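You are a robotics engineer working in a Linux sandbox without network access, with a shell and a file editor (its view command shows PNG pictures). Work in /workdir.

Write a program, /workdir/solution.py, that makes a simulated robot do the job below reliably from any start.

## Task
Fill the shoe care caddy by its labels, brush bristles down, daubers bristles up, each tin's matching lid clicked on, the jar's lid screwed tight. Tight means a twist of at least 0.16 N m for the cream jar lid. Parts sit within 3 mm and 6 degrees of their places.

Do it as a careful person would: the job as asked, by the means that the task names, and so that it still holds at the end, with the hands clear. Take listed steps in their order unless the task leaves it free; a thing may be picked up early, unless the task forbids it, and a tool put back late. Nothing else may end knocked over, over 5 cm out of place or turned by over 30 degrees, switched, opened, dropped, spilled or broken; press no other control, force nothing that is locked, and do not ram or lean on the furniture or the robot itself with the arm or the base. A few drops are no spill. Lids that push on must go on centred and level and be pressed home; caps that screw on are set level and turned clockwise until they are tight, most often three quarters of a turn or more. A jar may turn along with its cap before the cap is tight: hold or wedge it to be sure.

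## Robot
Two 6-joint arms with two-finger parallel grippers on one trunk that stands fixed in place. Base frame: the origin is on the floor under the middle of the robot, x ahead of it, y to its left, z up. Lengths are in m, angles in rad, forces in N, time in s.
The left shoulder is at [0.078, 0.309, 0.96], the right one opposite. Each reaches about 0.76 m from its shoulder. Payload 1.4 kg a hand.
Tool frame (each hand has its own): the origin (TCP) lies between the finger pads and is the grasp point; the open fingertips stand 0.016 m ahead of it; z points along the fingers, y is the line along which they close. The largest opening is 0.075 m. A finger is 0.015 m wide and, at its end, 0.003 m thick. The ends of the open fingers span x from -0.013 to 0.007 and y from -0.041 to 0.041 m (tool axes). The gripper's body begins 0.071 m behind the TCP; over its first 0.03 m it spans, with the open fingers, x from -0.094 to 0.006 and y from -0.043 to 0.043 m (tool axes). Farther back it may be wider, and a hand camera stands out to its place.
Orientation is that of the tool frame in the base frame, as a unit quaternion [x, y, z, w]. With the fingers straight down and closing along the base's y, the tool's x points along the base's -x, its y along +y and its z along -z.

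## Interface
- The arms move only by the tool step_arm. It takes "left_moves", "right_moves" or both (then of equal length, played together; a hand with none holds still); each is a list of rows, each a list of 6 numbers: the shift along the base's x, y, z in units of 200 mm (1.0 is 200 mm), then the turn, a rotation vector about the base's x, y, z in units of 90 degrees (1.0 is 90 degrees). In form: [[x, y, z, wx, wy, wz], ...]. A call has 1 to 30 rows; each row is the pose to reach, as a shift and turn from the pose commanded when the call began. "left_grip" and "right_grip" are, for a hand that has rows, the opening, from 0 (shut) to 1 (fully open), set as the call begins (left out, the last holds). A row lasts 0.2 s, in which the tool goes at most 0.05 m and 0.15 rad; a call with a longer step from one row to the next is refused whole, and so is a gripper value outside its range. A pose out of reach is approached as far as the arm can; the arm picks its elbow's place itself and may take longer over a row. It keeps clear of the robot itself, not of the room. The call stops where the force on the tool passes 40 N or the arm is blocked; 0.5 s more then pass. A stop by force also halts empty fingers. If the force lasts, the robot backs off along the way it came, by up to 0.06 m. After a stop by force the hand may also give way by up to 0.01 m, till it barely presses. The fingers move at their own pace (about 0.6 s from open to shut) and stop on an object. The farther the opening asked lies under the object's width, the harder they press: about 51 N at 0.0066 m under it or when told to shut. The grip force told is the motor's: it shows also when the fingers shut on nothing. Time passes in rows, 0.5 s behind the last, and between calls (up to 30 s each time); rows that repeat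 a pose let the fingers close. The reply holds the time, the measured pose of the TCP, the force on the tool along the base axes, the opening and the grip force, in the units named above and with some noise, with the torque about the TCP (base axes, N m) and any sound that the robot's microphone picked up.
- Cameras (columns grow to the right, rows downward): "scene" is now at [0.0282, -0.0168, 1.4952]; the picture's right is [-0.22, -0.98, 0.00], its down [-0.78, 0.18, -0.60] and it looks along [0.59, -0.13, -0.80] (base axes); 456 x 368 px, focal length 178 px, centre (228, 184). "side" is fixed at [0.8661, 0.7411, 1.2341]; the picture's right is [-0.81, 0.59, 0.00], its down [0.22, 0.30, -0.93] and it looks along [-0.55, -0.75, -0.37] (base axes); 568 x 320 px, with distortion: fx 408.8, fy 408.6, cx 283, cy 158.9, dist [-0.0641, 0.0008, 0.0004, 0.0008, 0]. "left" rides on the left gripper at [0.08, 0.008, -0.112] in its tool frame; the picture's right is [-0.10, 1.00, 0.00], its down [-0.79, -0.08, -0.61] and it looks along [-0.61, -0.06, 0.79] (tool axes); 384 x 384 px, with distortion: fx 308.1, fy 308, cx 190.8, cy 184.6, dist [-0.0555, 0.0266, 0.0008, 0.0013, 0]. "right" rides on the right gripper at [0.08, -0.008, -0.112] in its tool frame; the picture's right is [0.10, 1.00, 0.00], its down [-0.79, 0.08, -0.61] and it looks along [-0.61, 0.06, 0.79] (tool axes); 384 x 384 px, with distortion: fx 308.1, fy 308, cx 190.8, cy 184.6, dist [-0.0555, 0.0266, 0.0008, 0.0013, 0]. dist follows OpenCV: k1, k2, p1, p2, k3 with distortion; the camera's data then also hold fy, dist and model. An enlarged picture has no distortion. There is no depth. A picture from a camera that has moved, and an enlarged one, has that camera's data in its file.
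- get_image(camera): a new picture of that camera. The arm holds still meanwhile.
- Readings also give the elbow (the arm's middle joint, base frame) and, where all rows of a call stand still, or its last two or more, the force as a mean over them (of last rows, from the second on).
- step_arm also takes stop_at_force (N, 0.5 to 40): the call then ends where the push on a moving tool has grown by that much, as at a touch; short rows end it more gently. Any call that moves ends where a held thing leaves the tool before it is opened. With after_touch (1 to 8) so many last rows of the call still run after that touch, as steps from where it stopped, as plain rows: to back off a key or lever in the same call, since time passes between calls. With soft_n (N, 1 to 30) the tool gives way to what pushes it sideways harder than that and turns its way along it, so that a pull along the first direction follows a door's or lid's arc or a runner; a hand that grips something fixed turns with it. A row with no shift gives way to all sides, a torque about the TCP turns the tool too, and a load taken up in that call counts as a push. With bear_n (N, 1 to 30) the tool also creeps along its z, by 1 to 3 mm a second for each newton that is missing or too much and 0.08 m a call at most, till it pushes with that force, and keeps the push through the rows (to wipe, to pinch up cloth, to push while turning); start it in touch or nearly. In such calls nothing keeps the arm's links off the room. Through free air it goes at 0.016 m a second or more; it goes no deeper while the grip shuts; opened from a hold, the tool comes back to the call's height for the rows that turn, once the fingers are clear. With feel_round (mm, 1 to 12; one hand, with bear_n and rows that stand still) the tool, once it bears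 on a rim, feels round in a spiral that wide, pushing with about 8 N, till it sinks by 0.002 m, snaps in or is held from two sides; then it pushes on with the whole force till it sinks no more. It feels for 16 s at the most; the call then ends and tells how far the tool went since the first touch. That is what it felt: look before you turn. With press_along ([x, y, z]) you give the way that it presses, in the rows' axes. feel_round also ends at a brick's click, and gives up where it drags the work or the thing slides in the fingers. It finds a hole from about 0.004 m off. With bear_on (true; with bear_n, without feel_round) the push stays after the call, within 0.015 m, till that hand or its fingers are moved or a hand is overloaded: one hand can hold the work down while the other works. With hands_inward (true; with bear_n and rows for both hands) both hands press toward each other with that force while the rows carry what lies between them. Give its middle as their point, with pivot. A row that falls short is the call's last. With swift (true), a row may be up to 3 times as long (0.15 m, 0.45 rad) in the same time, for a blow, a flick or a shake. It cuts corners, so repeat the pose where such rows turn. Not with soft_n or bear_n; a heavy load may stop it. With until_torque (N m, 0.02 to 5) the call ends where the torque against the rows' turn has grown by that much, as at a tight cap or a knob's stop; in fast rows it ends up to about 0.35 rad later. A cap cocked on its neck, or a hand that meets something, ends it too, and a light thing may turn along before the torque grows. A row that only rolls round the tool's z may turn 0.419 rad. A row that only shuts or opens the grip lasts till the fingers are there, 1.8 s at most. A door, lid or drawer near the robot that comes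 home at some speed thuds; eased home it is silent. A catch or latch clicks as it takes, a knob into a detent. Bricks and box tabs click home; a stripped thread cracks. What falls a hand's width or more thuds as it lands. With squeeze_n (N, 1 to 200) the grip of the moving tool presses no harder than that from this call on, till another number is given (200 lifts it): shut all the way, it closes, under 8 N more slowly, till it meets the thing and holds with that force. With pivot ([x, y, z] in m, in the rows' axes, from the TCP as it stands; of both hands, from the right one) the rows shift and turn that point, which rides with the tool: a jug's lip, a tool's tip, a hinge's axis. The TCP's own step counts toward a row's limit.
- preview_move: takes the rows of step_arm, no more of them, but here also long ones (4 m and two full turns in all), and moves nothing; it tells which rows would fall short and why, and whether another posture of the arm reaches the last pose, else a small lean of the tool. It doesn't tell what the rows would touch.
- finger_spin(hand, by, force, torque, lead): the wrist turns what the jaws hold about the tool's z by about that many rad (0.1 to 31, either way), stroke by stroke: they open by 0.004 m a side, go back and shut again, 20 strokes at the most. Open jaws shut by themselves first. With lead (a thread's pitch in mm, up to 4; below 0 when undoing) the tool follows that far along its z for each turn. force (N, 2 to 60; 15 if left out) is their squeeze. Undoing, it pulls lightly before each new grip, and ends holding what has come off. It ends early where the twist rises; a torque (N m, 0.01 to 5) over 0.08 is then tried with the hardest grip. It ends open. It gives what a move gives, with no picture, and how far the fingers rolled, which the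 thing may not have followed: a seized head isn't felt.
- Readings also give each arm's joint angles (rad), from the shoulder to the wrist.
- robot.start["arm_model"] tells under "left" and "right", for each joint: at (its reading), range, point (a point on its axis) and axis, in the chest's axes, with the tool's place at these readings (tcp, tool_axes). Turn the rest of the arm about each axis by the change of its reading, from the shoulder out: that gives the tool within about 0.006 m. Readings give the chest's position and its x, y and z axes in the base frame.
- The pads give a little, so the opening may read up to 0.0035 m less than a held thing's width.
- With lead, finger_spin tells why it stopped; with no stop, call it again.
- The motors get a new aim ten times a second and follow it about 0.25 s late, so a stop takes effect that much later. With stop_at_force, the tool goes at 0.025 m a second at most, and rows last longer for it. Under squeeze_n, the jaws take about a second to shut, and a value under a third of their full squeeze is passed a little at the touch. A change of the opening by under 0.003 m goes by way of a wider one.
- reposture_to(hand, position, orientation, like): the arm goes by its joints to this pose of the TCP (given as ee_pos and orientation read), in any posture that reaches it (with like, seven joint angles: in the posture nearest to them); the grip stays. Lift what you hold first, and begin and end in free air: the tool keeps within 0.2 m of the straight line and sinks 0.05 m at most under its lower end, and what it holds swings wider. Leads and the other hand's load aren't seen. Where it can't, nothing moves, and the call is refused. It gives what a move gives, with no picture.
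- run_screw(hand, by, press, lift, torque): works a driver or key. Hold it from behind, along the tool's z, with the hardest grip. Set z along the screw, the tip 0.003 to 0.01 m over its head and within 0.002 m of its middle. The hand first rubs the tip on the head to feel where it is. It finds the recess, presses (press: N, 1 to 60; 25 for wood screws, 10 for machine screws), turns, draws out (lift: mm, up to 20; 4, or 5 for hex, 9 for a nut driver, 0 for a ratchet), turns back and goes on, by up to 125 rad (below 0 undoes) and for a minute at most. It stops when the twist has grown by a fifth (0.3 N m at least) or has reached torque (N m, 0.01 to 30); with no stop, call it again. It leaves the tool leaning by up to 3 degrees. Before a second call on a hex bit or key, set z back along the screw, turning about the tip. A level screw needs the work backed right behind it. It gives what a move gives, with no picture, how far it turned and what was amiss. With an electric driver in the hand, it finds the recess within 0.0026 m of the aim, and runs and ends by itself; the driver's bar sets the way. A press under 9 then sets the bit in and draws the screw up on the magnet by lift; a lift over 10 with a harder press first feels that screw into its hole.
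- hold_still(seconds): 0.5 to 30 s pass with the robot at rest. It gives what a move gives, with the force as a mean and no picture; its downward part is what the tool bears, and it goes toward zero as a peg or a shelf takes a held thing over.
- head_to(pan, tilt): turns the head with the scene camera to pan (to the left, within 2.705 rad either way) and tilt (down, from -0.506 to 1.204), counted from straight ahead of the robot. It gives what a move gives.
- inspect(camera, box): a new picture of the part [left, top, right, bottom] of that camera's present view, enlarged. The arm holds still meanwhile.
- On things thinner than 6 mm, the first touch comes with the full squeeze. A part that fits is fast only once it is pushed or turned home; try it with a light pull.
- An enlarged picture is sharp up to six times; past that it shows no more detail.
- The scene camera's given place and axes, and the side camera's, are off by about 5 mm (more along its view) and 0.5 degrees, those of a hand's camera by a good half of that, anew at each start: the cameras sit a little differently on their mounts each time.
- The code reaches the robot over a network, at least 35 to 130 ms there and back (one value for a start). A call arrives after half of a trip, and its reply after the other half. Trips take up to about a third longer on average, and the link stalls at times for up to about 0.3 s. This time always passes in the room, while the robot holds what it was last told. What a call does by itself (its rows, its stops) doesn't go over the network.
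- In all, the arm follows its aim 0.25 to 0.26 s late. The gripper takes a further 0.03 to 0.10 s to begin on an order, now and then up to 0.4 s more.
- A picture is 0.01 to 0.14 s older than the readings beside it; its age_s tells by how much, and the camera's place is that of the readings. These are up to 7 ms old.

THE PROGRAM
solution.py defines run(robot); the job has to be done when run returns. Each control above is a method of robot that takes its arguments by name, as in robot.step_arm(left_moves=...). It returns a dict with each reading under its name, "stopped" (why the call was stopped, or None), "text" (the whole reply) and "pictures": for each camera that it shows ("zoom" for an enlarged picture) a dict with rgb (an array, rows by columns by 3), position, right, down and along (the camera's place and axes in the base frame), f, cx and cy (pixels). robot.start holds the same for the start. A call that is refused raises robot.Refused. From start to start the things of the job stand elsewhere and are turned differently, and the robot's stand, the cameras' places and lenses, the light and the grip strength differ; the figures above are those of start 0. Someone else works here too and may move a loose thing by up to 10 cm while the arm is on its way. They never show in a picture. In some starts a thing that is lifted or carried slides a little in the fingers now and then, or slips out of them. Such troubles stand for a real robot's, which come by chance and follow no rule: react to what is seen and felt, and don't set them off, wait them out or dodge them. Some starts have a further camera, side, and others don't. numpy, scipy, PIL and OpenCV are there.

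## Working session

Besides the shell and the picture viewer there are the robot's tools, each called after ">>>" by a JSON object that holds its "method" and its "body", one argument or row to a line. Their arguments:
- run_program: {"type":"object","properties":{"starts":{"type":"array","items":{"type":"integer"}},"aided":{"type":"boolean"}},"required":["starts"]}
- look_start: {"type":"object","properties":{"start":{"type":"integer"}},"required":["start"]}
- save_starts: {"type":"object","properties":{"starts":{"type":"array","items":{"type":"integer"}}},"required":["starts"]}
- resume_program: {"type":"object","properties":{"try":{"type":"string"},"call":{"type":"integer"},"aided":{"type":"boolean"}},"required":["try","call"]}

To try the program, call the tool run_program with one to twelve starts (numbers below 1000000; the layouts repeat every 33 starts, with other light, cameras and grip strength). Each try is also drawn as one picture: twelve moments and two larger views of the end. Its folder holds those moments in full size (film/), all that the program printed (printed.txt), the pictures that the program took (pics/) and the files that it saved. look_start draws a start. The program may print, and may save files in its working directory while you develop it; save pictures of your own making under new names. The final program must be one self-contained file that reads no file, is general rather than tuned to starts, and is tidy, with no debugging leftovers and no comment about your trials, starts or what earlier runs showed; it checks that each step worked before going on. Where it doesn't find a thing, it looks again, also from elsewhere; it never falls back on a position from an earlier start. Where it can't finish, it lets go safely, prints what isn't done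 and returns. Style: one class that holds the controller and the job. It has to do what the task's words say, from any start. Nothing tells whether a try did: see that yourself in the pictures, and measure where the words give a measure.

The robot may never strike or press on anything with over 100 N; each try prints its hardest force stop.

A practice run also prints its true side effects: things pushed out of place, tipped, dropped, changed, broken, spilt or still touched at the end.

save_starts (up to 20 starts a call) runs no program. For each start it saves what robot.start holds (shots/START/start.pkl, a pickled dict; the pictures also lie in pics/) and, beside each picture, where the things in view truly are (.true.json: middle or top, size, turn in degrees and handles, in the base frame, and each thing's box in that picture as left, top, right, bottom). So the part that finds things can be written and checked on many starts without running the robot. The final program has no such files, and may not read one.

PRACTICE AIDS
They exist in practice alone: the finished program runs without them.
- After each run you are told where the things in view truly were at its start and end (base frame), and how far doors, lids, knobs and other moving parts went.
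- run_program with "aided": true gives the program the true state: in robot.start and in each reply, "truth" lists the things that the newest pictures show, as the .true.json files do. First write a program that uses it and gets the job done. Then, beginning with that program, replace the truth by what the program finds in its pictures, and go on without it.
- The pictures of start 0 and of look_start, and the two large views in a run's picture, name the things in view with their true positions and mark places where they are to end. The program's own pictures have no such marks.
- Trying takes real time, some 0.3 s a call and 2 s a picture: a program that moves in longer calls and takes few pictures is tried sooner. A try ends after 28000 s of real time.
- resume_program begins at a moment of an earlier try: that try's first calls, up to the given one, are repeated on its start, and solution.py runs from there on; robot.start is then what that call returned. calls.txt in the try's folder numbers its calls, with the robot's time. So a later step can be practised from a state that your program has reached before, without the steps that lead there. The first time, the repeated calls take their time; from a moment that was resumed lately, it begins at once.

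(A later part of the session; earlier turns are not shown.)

```bash
cd /workdir; ls -la . dev runs; cat dev/arm.py
```

```text
.:
total 2536
drwxr-xr-x  7 agent agent    4096 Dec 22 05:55 .
drwxr-xr-x 22 root  root     4096 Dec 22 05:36 ..
drwxr-xr-x  3 agent agent    4096 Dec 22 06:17 dev
drwxr-xr-x  2 agent agent    4096 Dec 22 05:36 pics
drwxr-xr-x 20 agent agent    4096 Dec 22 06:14 runs
drwxr-xr-x 35 agent agent    4096 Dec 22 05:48 shots
-rw-r--r--  1 agent agent    1235 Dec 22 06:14 solution.py
drwxr-xr-x  3 agent agent    4096 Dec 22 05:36 start0
-rw-r--r--  1 agent agent     975 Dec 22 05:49 tab.py
-rw-r--r--  1 agent agent     487 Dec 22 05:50 up.py
-rw-r--r--  1 agent agent 1498474 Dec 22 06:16 v.png
-rw-r--r--  1 agent agent 1046025 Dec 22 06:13 v2.png

dev:
total 111764
drwxr-xr-x 3 agent agent      4096 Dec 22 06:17 .
drwxr-xr-x 7 agent agent      4096 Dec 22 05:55 ..
drwxr-xr-x 2 agent agent      4096 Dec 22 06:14 __pycache__
-rw-r--r-- 1 agent agent      3952 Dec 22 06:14 arm.py
-rw-r--r-- 1 agent agent 114383487 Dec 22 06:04 ba.pkl
-rw-r--r-- 1 agent agent      7006 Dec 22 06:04 ba.py
-rw-r--r-- 1 agent agent      1547 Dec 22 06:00 bp.py
-rw-r--r-- 1 agent agent       911 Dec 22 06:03 cal0.py
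-rw-r--r-- 1 agent agent      2663 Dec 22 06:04 cal1.py
-rw-r--r-- 1 agent agent       949 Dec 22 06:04 chk.py
-rw-r--r-- 1 agent agent      1995 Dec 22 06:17 col.py
-rw-r--r-- 1 agent agent      1163 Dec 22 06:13 g1.py
-rw-r--r-- 1 agent agent      1290 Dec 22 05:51 k0.py
-rw-r--r-- 1 agent agent       294 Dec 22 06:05 l1.py
-rw-r--r-- 1 agent agent      2698 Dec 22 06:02 vis.py

runs:
total 80
drwxr-xr-x 20 agent agent 4096 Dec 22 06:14 .
drwxr-xr-x  7 agent agent 4096 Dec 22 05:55 ..
drwxr-xr-x  3 agent agent 4096 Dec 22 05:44 002_start1
drwxr-xr-x  4 agent agent 4096 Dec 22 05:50 004_start1
drwxr-xr-x  4 agent agent 4096 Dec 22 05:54 005_start0
drwxr-xr-x  4 agent agent 4096 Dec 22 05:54 005_start13
drwxr-xr-x  4 agent agent 4096 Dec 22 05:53 005_start18
drwxr-xr-x  4 agent agent 4096 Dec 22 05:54 005_start19
drwxr-xr-x  4 agent agent 4096 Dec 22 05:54 005_start2
drwxr-xr-x  4 agent agent 4096 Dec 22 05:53 005_start21
drwxr-xr-x  4 agent agent 4096 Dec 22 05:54 005_start22
drwxr-xr-x  4 agent agent 4096 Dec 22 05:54 005_start3
drwxr-xr-x  4 agent agent 4096 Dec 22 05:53 005_start4
drwxr-xr-x  4 agent agent 4096 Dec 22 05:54 005_start5
drwxr-xr-x  4 agent agent 4096 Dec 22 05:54 005_start7
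drwxr-xr-x  4 agent agent 4096 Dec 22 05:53 005_start8
drwxr-xr-x  4 agent agent 4096 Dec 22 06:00 006_start3
drwxr-xr-x  4 agent agent 4096 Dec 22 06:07 007_start3
drwxr-xr-x  4 agent agent 4096 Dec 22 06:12 008_start4
drwxr-xr-x  4 agent agent 4096 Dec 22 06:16 009_start26
import numpy as np, pickle
from scipy.spatial.transform import Rotation as Rot
def rx(a): return Rot.from_rotvec([a,0,0]).as_matrix()
def ry(a): return Rot.from_rotvec([0,a,0]).as_matrix()
def rz(a): return Rot.from_rotvec([0,0,a]).as_matrix()
DOWN=np.diag([-1.,1,-1])
LO=np.array([-2.58,-1.536,.035,-1.536,.035,-2.059]);HI=np.array([2.58,2.059,3.054,1.536,3.107,2.059])
SG={'left':1,'right':-1}
def fk(h,q,frames=False):
    s=SG[h]
    p=np.array([.06,.3*s,.96]); R=rz(-s*q[0]); F=[(p,R)]
    p=p+R@[.02,0,0]; R=R@ry(q[1]); F.append((p,R))
    p=p+R@[0,0,.264]; R=R@ry(q[2]-np.pi/2); F.append((p,R))
    p=p+R@[.245,0,.06]; R=R@ry(q[3]); F.append((p,R))
    p=p+R@[.074,0,0]; R=R@rz(s*(q[4]-np.pi/2)); F.append((p,R))
    R=R@rx(-s*q[5]); F.append((p,R))
    p=p+R@[.1663,0,-.044]; R=R@ry(np.pi/2)
    return (p,R,F) if frames else (p,R)
def ik(h,p,R):
    s=SG[h]
    W=p-R@[.044,0,.1663]-[.06,.3*s,.96]
    az=np.arctan2(W[1],W[0]); r=np.hypot(W[0],W[1])
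    M=rz(-az)@R@ry(-np.pi/2)
    yaw=np.arcsin(M[1,0]); pit=np.arctan2(-M[2,0],M[0,0]); roll=np.arctan2(-M[1,2],M[1,1])
    a=r-.02-.074*np.cos(pit); b=W[2]+.074*np.sin(pit)
    L1=.264;L2=np.hypot(.245,.06); d=np.hypot(a,b)
    c=(d*d-L1*L1-L2*L2)/(2*L1*L2)
    if abs(c)>1: return None
    e=np.arccos(c)
    q2=np.arctan2(a,b)-np.arctan2(L2*np.sin(e),L1+L2*np.cos(e))
    q3=e+np.arctan2(.06,.245)
    q4=pit-q2-q3+np.pi/2
    q=np.array([-s*az,q2,q3,q4,np.pi/2+s*yaw,-s*roll])
    return q
def ok(q,m=0.): return q is not None and (q>LO+m).all() and (q<HI-m).all()
def q6(r,h): return np.delete(np.array(r[h+'_joint angles']),2)
def pose(r,h): return np.array(r[h+'_ee_pos']),Rot.from_quat(r[h+'_orientation']).as_matrix()
class Bot:
    def __init__(s,robot):
        s.rb=robot; s.r=robot.start; s.cmd={h:pose(s.r,h) for h in SG}
    def step(s,**k):
        s.r=s.rb.step_arm(**k); return s.r
    def rows(s,h,path):
        p0,R0=s.cmd[h]
        return [list(np.r_[(p-p0)/.2,Rot.from_matrix(R@R0.T).as_rotvec()/(np.pi/2)]) for p,R in path]
    def jpath(s,h,p,R,sp=.035,sr=.12):
        q0=ik(h,*s.cmd[h]); q1=ik(h,np.array(p),R)
        assert ok(q1),(h,p,q1)
        for n in range(1,200):
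            P=[fk(h,q0+(q1-q0)*i/n) for i in range(n+1)]
            if all(np.linalg.norm(a[0]-b[0])<sp and Rot.from_matrix(a[1]@b[1].T).magnitude()<sr for a,b in zip(P,P[1:])): return P[1:]
    def play(s,paths,**k):
        n=max(map(len,paths.values()))
        paths={h:P+[P[-1]]*(n-len(P)) for h,P in paths.items()}
        for i in range(0,n,30):
            s.step(**{h+'_moves':s.rows(h,P[i:i+30]) for h,P in paths.items()},**k)
            for h,P in paths.items(): s.cmd[h]=P[i:i+30][-1]
            for h in paths:
                if any(k.startswith(h) and 'reach' in k for k in s.r): print('SHORT',[v for k,v in s.r.items() if 'reach' in k]); s.cmd[h]=pose(s.r,h)
            if s.r['stopped']: print('STOPPED',s.r['stopped']); break
        return s.r
    def go(s,h,p,R,**k): return s.play({h:s.jpath(h,p,R)},**k)
    def line(s,h,p,R=None,n=None,hold=0,**k):
        p0,R0=s.cmd[h]; p=np.array(p,float); R=R0 if R is None else R
        w=Rot.from_matrix(R@R0.T).as_rotvec()
        n=n or int(max(np.linalg.norm(p-p0)/.03,np.linalg.norm(w)/.12))+1
        P=[(p0+(p-p0)*i/n,Rot.from_rotvec(w*i/n).as_matrix()@R0) for i in range(1,n+1)]
        return s.play({h:P+[P[-1]]*hold},**k)
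    def park(s):
        s.play({h:s.jpath(h,[.17,.53*g,1.0],rz(g*1.1)@DOWN) for h,g in SG.items()})
def proj(p,X):
    d=np.array(X)-p['position']; z=d@p['along']
    return np.stack([p['cx']+p['f']*(d@p['right'])/z, p['cy']+p['f']*(d@p['down'])/z],-1)
if __name__=='__main__':
    np.set_printoptions(precision=4,suppress=True,linewidth=150)
    for i in range(33):
        st=pickle.load(open(f'/workdir/shots/{i}/start.pkl','rb'))
        for h in SG:
            q=q6(st,h); p,R=fk(h,q); p2,R2=pose(st,h)
            if i<4: print(h,p-p2,Rot.from_matrix(R@R2.T).as_rotvec(),ik(h,p,R)-q)
```

```bash
cd /workdir; cat dev/vis.py; cat dev/ba.py; cat dev/cal1.py; cat solution.py; cat up.py tab.py
```

```text
import numpy as np, cv2, pickle
from scipy.spatial.transform import Rotation as Rot
class V:
    def __init__(s,p):
        s.p=np.array(p['position'],float); R=np.array([p['right'],p['down'],p['along']],float).T
        u,_,vt=np.linalg.svd(R); s.R=u@vt
        s.f=p['f']; s.c=np.array([p['cx'],p['cy']])-.5; s.rgb=p['rgb']; s.im=p['rgb'].astype(np.float32)
        s.p0=s.p.copy(); s.R0=s.R.copy()
    def proj(s,X):
        Y=(X-s.p)@s.R; return Y[...,:2]/np.maximum(Y[...,2:],1e-3)*s.f+s.c
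    def at(s,uv,im=None):
        im=s.im if im is None else im
        sh=uv.shape[:-1]; uv=uv.reshape(-1,2).astype(np.float32); n=len(uv); m=-n%1000
        uv=np.r_[uv,np.zeros((m,2),np.float32)].reshape(-1,1000,2)
        o=cv2.remap(im,uv[...,0],uv[...,1],cv2.INTER_LINEAR,borderMode=cv2.BORDER_REPLICATE)
        return o.reshape(-1,*im.shape[2:])[:n].reshape(*sh,*im.shape[2:])
    def inside(s,uv,m=2): return (uv>m).all(-1)&(uv<np.array(s.im.shape[1::-1])-1-m).all(-1)
def rect(x0,x1,y0,y1,z,step=.003,trim=.0015):
    P=[];T=[];N=[]
    c=[(x0,y0),(x1,y0),(x1,y1),(x0,y1)]
    for a,b in zip(c,c[1:]+c[:1]):
        a=np.array([*a,z]);b=np.array([*b,z]);L=np.linalg.norm(b-a);t=(b-a)/L
        n=step if isinstance(step,int) else max(2,int(L/step))
        for u in np.linspace(trim,L-trim,n): P.append(a+t*u);T.append(t);N.append([t[1],-t[0],0])
    return np.array(P),np.array(T),np.array(N)
def circ(x,y,z,r,n=48):
    a=np.arange(n)*2*np.pi/n; N=np.c_[np.cos(a),np.sin(a),0*a]
    return np.array([x,y,z])+r*N,np.c_[-np.sin(a),np.cos(a),0*a],N
def normals(v,P,T,N):
    uv=v.proj(P); t=v.proj(P+1e-4*T)-uv; n=np.c_[t[:,1],-t[:,0]]; n/=np.linalg.norm(n,axis=1)[:,None]+1e-12
    n*=np.sign(((v.proj(P+1e-4*N)-uv)*n).sum(1))[:,None]
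    return uv,n
def woodness(c):
    s=c.sum(-1)+30
    return np.clip(((c[...,0]-c[...,2])/s-.06)/.05,0,1)*np.clip(((c[...,0]-c[...,1])/s-.03)/.04,0,1)
def paper(c):
    return np.clip((c.min(-1)-90)/40,0,1)*np.clip((.14-(c.max(-1)-c.min(-1))/(c.sum(-1)+30))/.04,0,1)
def find_edges(v,uv,n,pol,w,floor=6):
    s=np.arange(-w-2,w+2.01,.5)
    t=np.c_[-n[:,1],n[:,0]]
    pr=sum(v.at(uv[:,None]+k*t[:,None]+s[None,:,None]*n[:,None]) for k in(-1,0,1))/3
    D=pr[:,4:]-pr[:,:-4]; s=s[2:-2]
    G=np.where(pol[:,None]==0,np.linalg.norm(D,axis=-1)/1.7,pol[:,None]*D.mean(-1))
    pk=(G[:,1:-1]>=G[:,:-2])&(G[:,1:-1]>G[:,2:])&(G[:,1:-1]>floor)
    sub=.25*(G[:,2:]-G[:,:-2])/np.maximum(2*G[:,1:-1]-G[:,2:]-G[:,:-2],1e-6)
    pos=s[1:-1]+sub
    sc=np.where(pk,G[:,1:-1]*np.exp(-.5*(pos/(w*.7))**2),0)
    k=sc.argmax(1); i=np.arange(len(k))
    return pos[i,k],np.where(sc[i,k]>0,G[:,1:-1][i,k],0),pr[i,np.clip(k+3-5,0,None)],pr[i,np.clip(k+3+5,0,pr.shape[1]-1)]
import sys,glob; sys.path.insert(0,'/workdir/dev')
from vis import *
from scipy.optimize import least_squares
np.set_printoptions(precision=1,suppress=True,linewidth=170)
par=dict(z1=776,z2=781,z3=803,zb=761.2,lx0=-86,lx1=-69,lw=57,ly0=112.5,ly1=37.5,ly2=-37.5,ly3=-112.5,
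 bx0=20,bx1=37,by0=56,by1=113,sx0=20,sx1=36,sy0=-43,sy1=3,dx0=15,dx1=31,d0y0=-96,d0y1=-50,d1y0=-145,d1y1=-99,
 cx0=-149,cx1=-135,cy0=-50,cy1=50,px=-35,py0=112.5,py1=37.5,py2=-37.5,py3=-112.5,pr=28.5,pr3=24,hx=62,hy0=-72,hy1=-122,hr=7,
 qx0=46,qx1=86,qy0=22,qy1=145,ux0=52,ux1=80,uy0=-39,uy1=-2,front=-91,back=94,left=152,right=-152,back3=88,right3=-148,left3=-47,front3=7,front2=10,bb=112.5,bf=-152.5,lz1=782,lz2=788,lz3=803)
try: par.update(pickle.load(open('/workdir/dev/ba.pkl','rb'))['par'])
except Exception: pass
K=list(par)
def seg(a,b,N,n=14):
    a=np.array(a);b=np.array(b);u=np.linspace(.05,.95,n)[:,None];t=(b-a)/np.linalg.norm(b-a)
    return a+(b-a)*u,np.tile(t,(n,1)),np.tile(N,(n,1))
def model(x):
    d=type('o',(),dict(zip(K,np.array(x)/1000)));L=[]
    for y in(d.ly0,d.ly1,d.ly2,d.ly3): L.append((rect(d.lx0,d.lx1,y-d.lw/2,y+d.lw/2,d.lz1,8),1))
    L.append((rect(d.bx0,d.bx1,d.by0,d.by1,d.lz2,8),1));L.append((rect(d.sx0,d.sx1,d.sy0,d.sy1,d.lz2,8),1))
    L.append((rect(d.dx0,d.dx1,d.d0y0,d.d0y1,d.lz3,8),1));L.append((rect(d.dx0,d.dx1,d.d1y0,d.d1y1,d.lz3,8),1))
    L.append((rect(d.cx0,d.cx1,d.cy0,d.cy1,d.zb,8),2))
    for y,r in((d.py0,d.pr),(d.py1,d.pr),(d.py2,d.pr),(d.py3,d.pr3)): L.append((circ(d.px,y,d.z1,r,32),3))
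    for y in(d.hy0,d.hy1): L.append((circ(d.hx,y,d.z3,d.hr,16),3))
    L.append((rect(d.qx0,d.qx1,d.qy0,d.qy1,d.z2,8),3));L.append((rect(d.ux0,d.ux1,d.uy0,d.uy1,d.z2,5),3))
    L.append((seg([d.back,d.left,d.z2],[d.back,d.left3,d.z2],[1,0,0]),4))
    L.append((seg([d.back3,d.right3,d.z3],[d.back3,d.left3,d.z3],[1,0,0]),4))
    L.append((seg([d.front3,d.right3,d.z3],[d.front3,d.left3,d.z3],[-1,0,0]),4))
    L.append((seg([d.front2,d.left,d.z2],[d.front2,d.left3,d.z2],[-1,0,0]),4))
    L.append((seg([d.front3,d.right3,d.z3],[d.back3,d.right3,d.z3],[0,-1,0]),4))
    L.append((seg([d.front3,d.left3,d.z3],[d.back3,d.left3,d.z3],[0,1,0]),4))
    L.append((seg([d.front,d.left,d.z1],[d.front,d.right,d.z1],[-1,0,0]),4))
    L.append((seg([d.front,d.left,d.z1],[d.front2,d.left,d.z1],[0,1,0]),4))
    L.append((seg([d.front,d.right,d.z1],[d.front2,d.right,d.z1],[0,-1,0]),4))
    return [np.concatenate([l[0][i] for l in L]) for i in range(3)]+[np.concatenate([[l[1]]*len(l[0][0]) for l in L])]
def coarse(v,M,rng=.12):
    P,T,N,k=M; P=P[k==1];N=N[k==1]
    A=cv2.GaussianBlur(paper(v.im),(0,0),1.5);B=cv2.GaussianBlur(woodness(v.im),(0,0),1.5)
    best=(-1,)
    for sc in (.95,1,1.05):
      for roll in np.arange(-rng,rng+.01,.02):
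        for a in np.arange(-rng,rng+1e-6,.008):
            w=np.array([[a,b,roll] for b in np.arange(-rng,rng+1e-6,.008)]); R=v.R@Rot.from_rotvec(w).as_matrix()
            o=[]
            for X,I in((P-.002*N,A),(P+.003*N,B)):
                Y=(X[::2]-v.p)@R; uv=Y[...,:2]/np.maximum(Y[...,2:],1e-3)*v.f*sc+v.c
                o.append(v.at(uv,I)*v.inside(uv))
            s=(o[0]*o[1]).sum(1); i=s.argmax()
            if s[i]>best[0]: best=(s[i],R[i])
    v.R=best[1]; return best[0]
def measure(v,M,w):
    P,T,N,k=M; uv,n=normals(v,P,T,N)
    d,g,ci,co=find_edges(v,uv,n,np.where(k<=2,-1,0),w)
    good=v.inside(uv,4)&(g>0)&(((P-v.p)@v.R)[:,2]>.03)
    good&=np.where(k==1,(paper(ci)>.3)&(woodness(co)>.5)&(g>20),True)
    good&=np.where(k==2,(paper(ci)>.3)&(co[:,1]>co[:,0]+5)&(g>15),True)
    good&=np.where(k==3,(woodness(co)>.7)&(woodness(ci)>.3)&(g>10),True)
    good&=np.where(k==4,((woodness(ci)>.7))&(g>10)&(co.max(1)>50),True)
    return np.nonzero(good)[0],(uv+n*d[:,None])[good],n[good]
def resid(v,x,P,m,R,p):
    v.R=R@Rot.from_rotvec(x[:3]).as_matrix(); v.p=p+x[3:6]
    return ((v.proj(P[m[0]])-m[1])*m[2]).sum(1)
def fit(v,M,ws=(8,5,3),labels_first=True):
    for j,w in enumerate(ws):
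        m=measure(v,M,w)
        if labels_first and j<2: g=M[3][m[0]]<=2; m=[a[g] for a in m]
        R,p=v.R.copy(),v.p.copy()
        o=least_squares(lambda x:np.r_[resid(v,x,M[0],m,R,p),x[:3]*10,x[3:]*50],np.zeros(6),loss='cauchy',f_scale=w/5,x_scale=.01)
        r=resid(v,o.x,M[0],m,R,p)
    return len(r),np.median(np.abs(r))
def draw(v,P,sc=2):
    im=cv2.resize(v.rgb,None,fx=sc,fy=sc,interpolation=cv2.INTER_CUBIC)
    for u in (v.proj(P)+.5)*sc-.5:
        if abs(u).max()<5000: cv2.circle(im,(int(u[0]*16),int(u[1]*16)),16,(0,255,255),-1,cv2.LINE_AA,4)
    return im
if __name__=='__main__':
    x=np.array([par[k] for k in K],float); M=model(x)
    try: views=pickle.load(open('/workdir/dev/ba.pkl','rb'))['views']
    except Exception:
        views=[]
        for e in pickle.load(open('/workdir/runs/006_start3/views.pkl','rb')):
            v=V(e['pic']); v.p-=[.385,-.15,0]; v.p0=v.p.copy(); v.e=e; sc=coarse(v,M); n,md=fit(v,M,(10,8,5,3)); print(len(views),'%.0f'%sc,n,'%.2f'%md,end=' | ')
            if n>100 and md<.7: views.append(v)
        for f in glob.glob('/workdir/runs/005*/survey.pkl'):
            o=pickle.load(open(f,'rb')); v=V(o['z'][1]); T={t['name']:t for t in o['truth']}
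            c=np.round((np.array(T['black wax lid']['centre'])+[-.06,.235,0]-[.035,0,0])/.05)*.05+[.035,0,0]; c[2]=0
            if 'shoe care caddy' in T: c=np.array(T['shoe care caddy']['centre'])*[1,1,0]
            v.p-=c; v.p0=v.p.copy(); v.e=None; sc=coarse(v,M,.04); n,md=fit(v,M,(6,4,3)); print('S','%.0f'%sc,n,'%.2f'%md,end=' | ')
            if n>100 and md<.9: views.append(v)
    fixed={'zb':761.2,'ly0':None}
    for it in range(4):
        ms=[measure(v,M,3) for v in views]; base=[(v.R.copy(),v.p.copy()) for v in views]; x0=x.copy()
        def F(z):
            xx=x0+z[:len(K)]; P=model(xx)[0]; d=dict(zip(K,xx))
            out=[resid(v,z[len(K)+6*i:][:6]*.001,P,m,*b) for i,(v,m,b) in enumerate(zip(views,ms,base))]
            out.append(np.array([d['z3']-803,(d['zb']-761.8)*.1,d['left']+d['right'],d['front']+d['back'],d['ly0']-d['ly3']-222])*20); out.append(z[:len(K)]*.02)
            return np.concatenate(out)
        z=np.zeros(len(K)+6*len(views))
        for gn in range(3):
            r=F(z); J=np.zeros((len(r),len(z)))
            for j in range(len(K)): e=z.copy();e[j]+=1e-3;J[:,j]=(F(e)-r)/1e-3
            rows=np.repeat(np.arange(len(views)),[len(m[0]) for m in ms])
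            for j in range(6):
                e=z.copy();e[len(K)+j::6]+=1e-3;J[np.arange(len(rows)),len(K)+6*rows+j]=((F(e)-r)/1e-3)[:len(rows)]
            w=1/(1+(r/.4)**2); w[len(rows):]=1
            z-=np.linalg.solve(J.T@(J*w[:,None])+1e-6*np.eye(len(z)),J.T@(w*r))
        r=F(z); x=x0+z[:len(K)]; M=model(x); print('\nmed',np.median(abs(r)),len(r))
    print({k:round(float(a),1) for k,a in zip(K,x)})
    pickle.dump(dict(par=dict(zip(K,x)),views=views),open('/workdir/dev/ba.pkl','wb'))
    from PIL import Image
    Image.fromarray(np.hstack([draw(views[i],M[0])[:736] for i in(5,-1)])).save('/workdir/v.png')
import sys; sys.path.insert(0,'/workdir/dev')
from ba import *
from arm import fk,q6,pose,ik,SG,rx,ry,rz
np.set_printoptions(precision=2,suppress=True,linewidth=170)
D=pickle.load(open('/workdir/dev/ba.pkl','rb')); views=D['views']
M=model(np.array([par[k] for k in K])); C=np.array([.385,-.15,0])
def axes(h,F):
    s=SG[h]; return [-s*F[0][1][:,2],F[1][1][:,1],F[2][1][:,1],F[3][1][:,1],s*F[4][1][:,2],-s*F[5][1][:,0]]
def grav(h,q):
    p,R,F=fk(h,q,True); A=axes(h,F)
    ms=[(1,1.3,(F[1][0]+F[2][0])/2),(2,1.0,(F[2][0]+F[3][0])/2),(3,.45,(F[3][0]+F[4][0])/2),(4,.4,F[4][0]),(5,.7,p+R@[.035,0,-.1])]
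    return np.array([sum(A[j]@np.cross(c-F[j][0],[0,0,-9.81*m]) for k,m,c in ms if k>=j) for j in range(6)])
for h in('right','left'):
    vs=[v for v in views if v.e and v.e['h']==h]
    obs=[]
    for v in vs:
        r=v.e['r']; q=q6(r,h); m=measure(v,M,3)
        p,R=fk(h,q); obs.append((v,q,m,grav(h,q),np.clip((q-ik(h,*v.e['cmd']))/.01,-1,1),R.T@(v.p0+C-p),R.T@v.R0,v.p.copy(),v.R.copy()))
    pc=np.mean([o[5] for o in obs],0); Rc=Rot.from_matrix([o[6] for o in obs]).mean().as_matrix()
    print(h,pc*1000,np.std([o[5] for o in obs],0)*1000)
    def cam(x,o,use):
        v,q,m,g,sg,_,_,_,_=o
        q=q+x[:6]+use[0]*x[6:12]*g+use[1]*x[12:18]*sg+use[3]*x[30:36]*(q-np.array([.6,.6,1.2,1.1,1.57,0]))+use[4]*x[36:42]*np.tanh(g/.1)
        p,R=fk(h,q); 
        B=Rot.from_rotvec(x[24:27]*use[2]).as_matrix(); b=np.array([.06,.3*SG[h],.92]); p=B@(p-b)+b+x[27:30]*use[2]; R=B@R
        return p+R@(pc+x[18:21])-C,R@Rc@Rot.from_rotvec(x[21:24]).as_matrix()
    for use in([0,0,0,0,0],[1,0,0,0,0],[0,1,0,0,0],[1,1,0,0,0],[1,1,1,0,0],[1,1,0,1,0],[1,1,0,0,1],[1,1,1,1,1]):
        def F(x):
            out=[]
            for o in obs:
                v=o[0]; v.p,v.R=cam(x,o,use); m=o[2]; out.append(((v.proj(M[0][m[0][::3]])-m[1][::3])*m[2][::3]).sum(1))
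            return np.r_[np.concatenate(out),x*np.r_[[10]*18,[1000]*3,[500]*3,[100]*6,[30]*12]]
        x=least_squares(F,np.zeros(42),loss='soft_l1',x_scale=.01).x; r=F(x)
        E=[]
        for o in obs:
            p,R=cam(x,o,use); t=np.array([0,-.02,.135]); E.append(np.r_[(p+R@t-o[7]-o[8]@t)*1000,np.degrees(Rot.from_matrix(R@o[8].T).as_rotvec())])
        print(use,'px %.2f'%np.sqrt(np.mean(r**2)),'rms',np.sqrt(np.mean(np.square(E),0)))
        if use in([1,1,0,0,0],[1,1,1,1,1]): print('   off',np.degrees(x[:6]),'flex',np.degrees(x[6:12]),'lash',np.degrees(x[12:18]),'\n   cam',x[18:21]*1000,np.degrees(x[21:24]),'base',np.degrees(x[24:27]),x[27:30]*1000,'\n   gain',x[30:36],'gl',np.degrees(x[36:]))
    print(np.array([o[3] for o in obs]).mean(0),np.array([o[3] for o in obs]).std(0))
import sys,os,time; sys.path.insert(0,'/workdir/dev')
from arm import *
def run(robot):
    b=Bot(robot); b.park(); out=[]
    T={t['name']:t for t in robot.start['truth']}
    def shot(h,cam,box,tag):
        r=robot.inspect(camera=cam,box=[int(a) for a in box])
        out.append(dict(h=h,tag=tag,cam=cam,r={k:v for k,v in b.r.items() if k not in('pictures',)},pic=r['pictures']['zoom']))
    h='left'
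    for n,daz in (('brown wax tin',-.3),('shoe cream jar',0),('cream jar lid',0),('black dauber',-.3)):
            c=np.array(T[n]['centre'])
            for tilt in (.1,.6):
                az=np.arctan2(c[1]-.3*SG[h],c[0]-.06)+daz
                R=rz(az)@ry(-tilt)@DOWN
                p=c+R@[0.0,0,-.05]+[0,0,.02]
                if 'dauber' in n: p=c+R@[0.0,0,-.05]+[0,0,.045]
                if not ok(ik(h,p,R),.02): print('no',n); continue
                b.go(h,b.cmd[h][0]*[1,1,0]+[-.02,0,.92],b.cmd[h][1]); b.go(h,p*[1,1,0]+[-.02,0,.92],R); b.line(h,p,hold=5)
                P=robot.get_image(camera=h)['pictures'][h]; u,v=proj(P,c); w=75 if 'dauber' not in n else 110
                u=np.clip(u,w,384-w); v=np.clip(v,w,384-w)
                shot(h,h,[u-w,v-w,u+w,v+w],n)
    pickle.dump(out,open('objs.pkl','wb'))
import sys
from PIL import Image
# usage: up.py out scale cols files...
out=sys.argv[1]; sc=float(sys.argv[2]); cols=int(sys.argv[3]); fs=sys.argv[4:]
ims=[Image.open(f).convert('RGB') for f in fs]
ims=[i.resize((int(i.width*sc),int(i.height*sc)),Image.LANCZOS) for i in ims]
w=max(i.width for i in ims); h=max(i.height for i in ims)
rows=(len(ims)+cols-1)//cols
M=Image.new('RGB',(w*min(cols,len(ims)),h*rows))
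for k,i in enumerate(ims): M.paste(i,((k%cols)*w,(k//cols)*h))
M.save(out)
import json,glob,pickle,sys
NAMES=['black wax tin','brown wax tin','red wax tin','shoe cream jar','horsehair brush','suede block','black dauber','white dauber','black wax lid','brown wax lid','red wax lid','cream jar lid','shoe care caddy','shoe care work board']
other={}
for s in range(int(sys.argv[1]),int(sys.argv[2])):
    T={}
    for f in glob.glob(f'shots/{s}/pics/*.true.json'):
        for t in json.load(open(f))['things']: T[t['name']]=t
    st=pickle.load(open(f'shots/{s}/start.pkl','rb'))
    c=T.get('shoe care caddy')
    print('== start',s,'side' in st['pictures'],st['head pan, tilt'], 'caddy',c and (c['centre'],c['yaw'],c['size']))
    line=''
    for n in sorted(T):
        t=T[n]
        if n in NAMES[:12]:
            line+=' %s(%d,%d|%d%s)'%(''.join(w[:2] for w in n.split()),t['centre'][0]*1000,t['centre'][1]*1000,t['yaw'],'' if not t['tilt'] else ' T%d'%t['tilt'])
        elif n not in NAMES: other[n]=t
    print('  ',line)
print(list(other))
```

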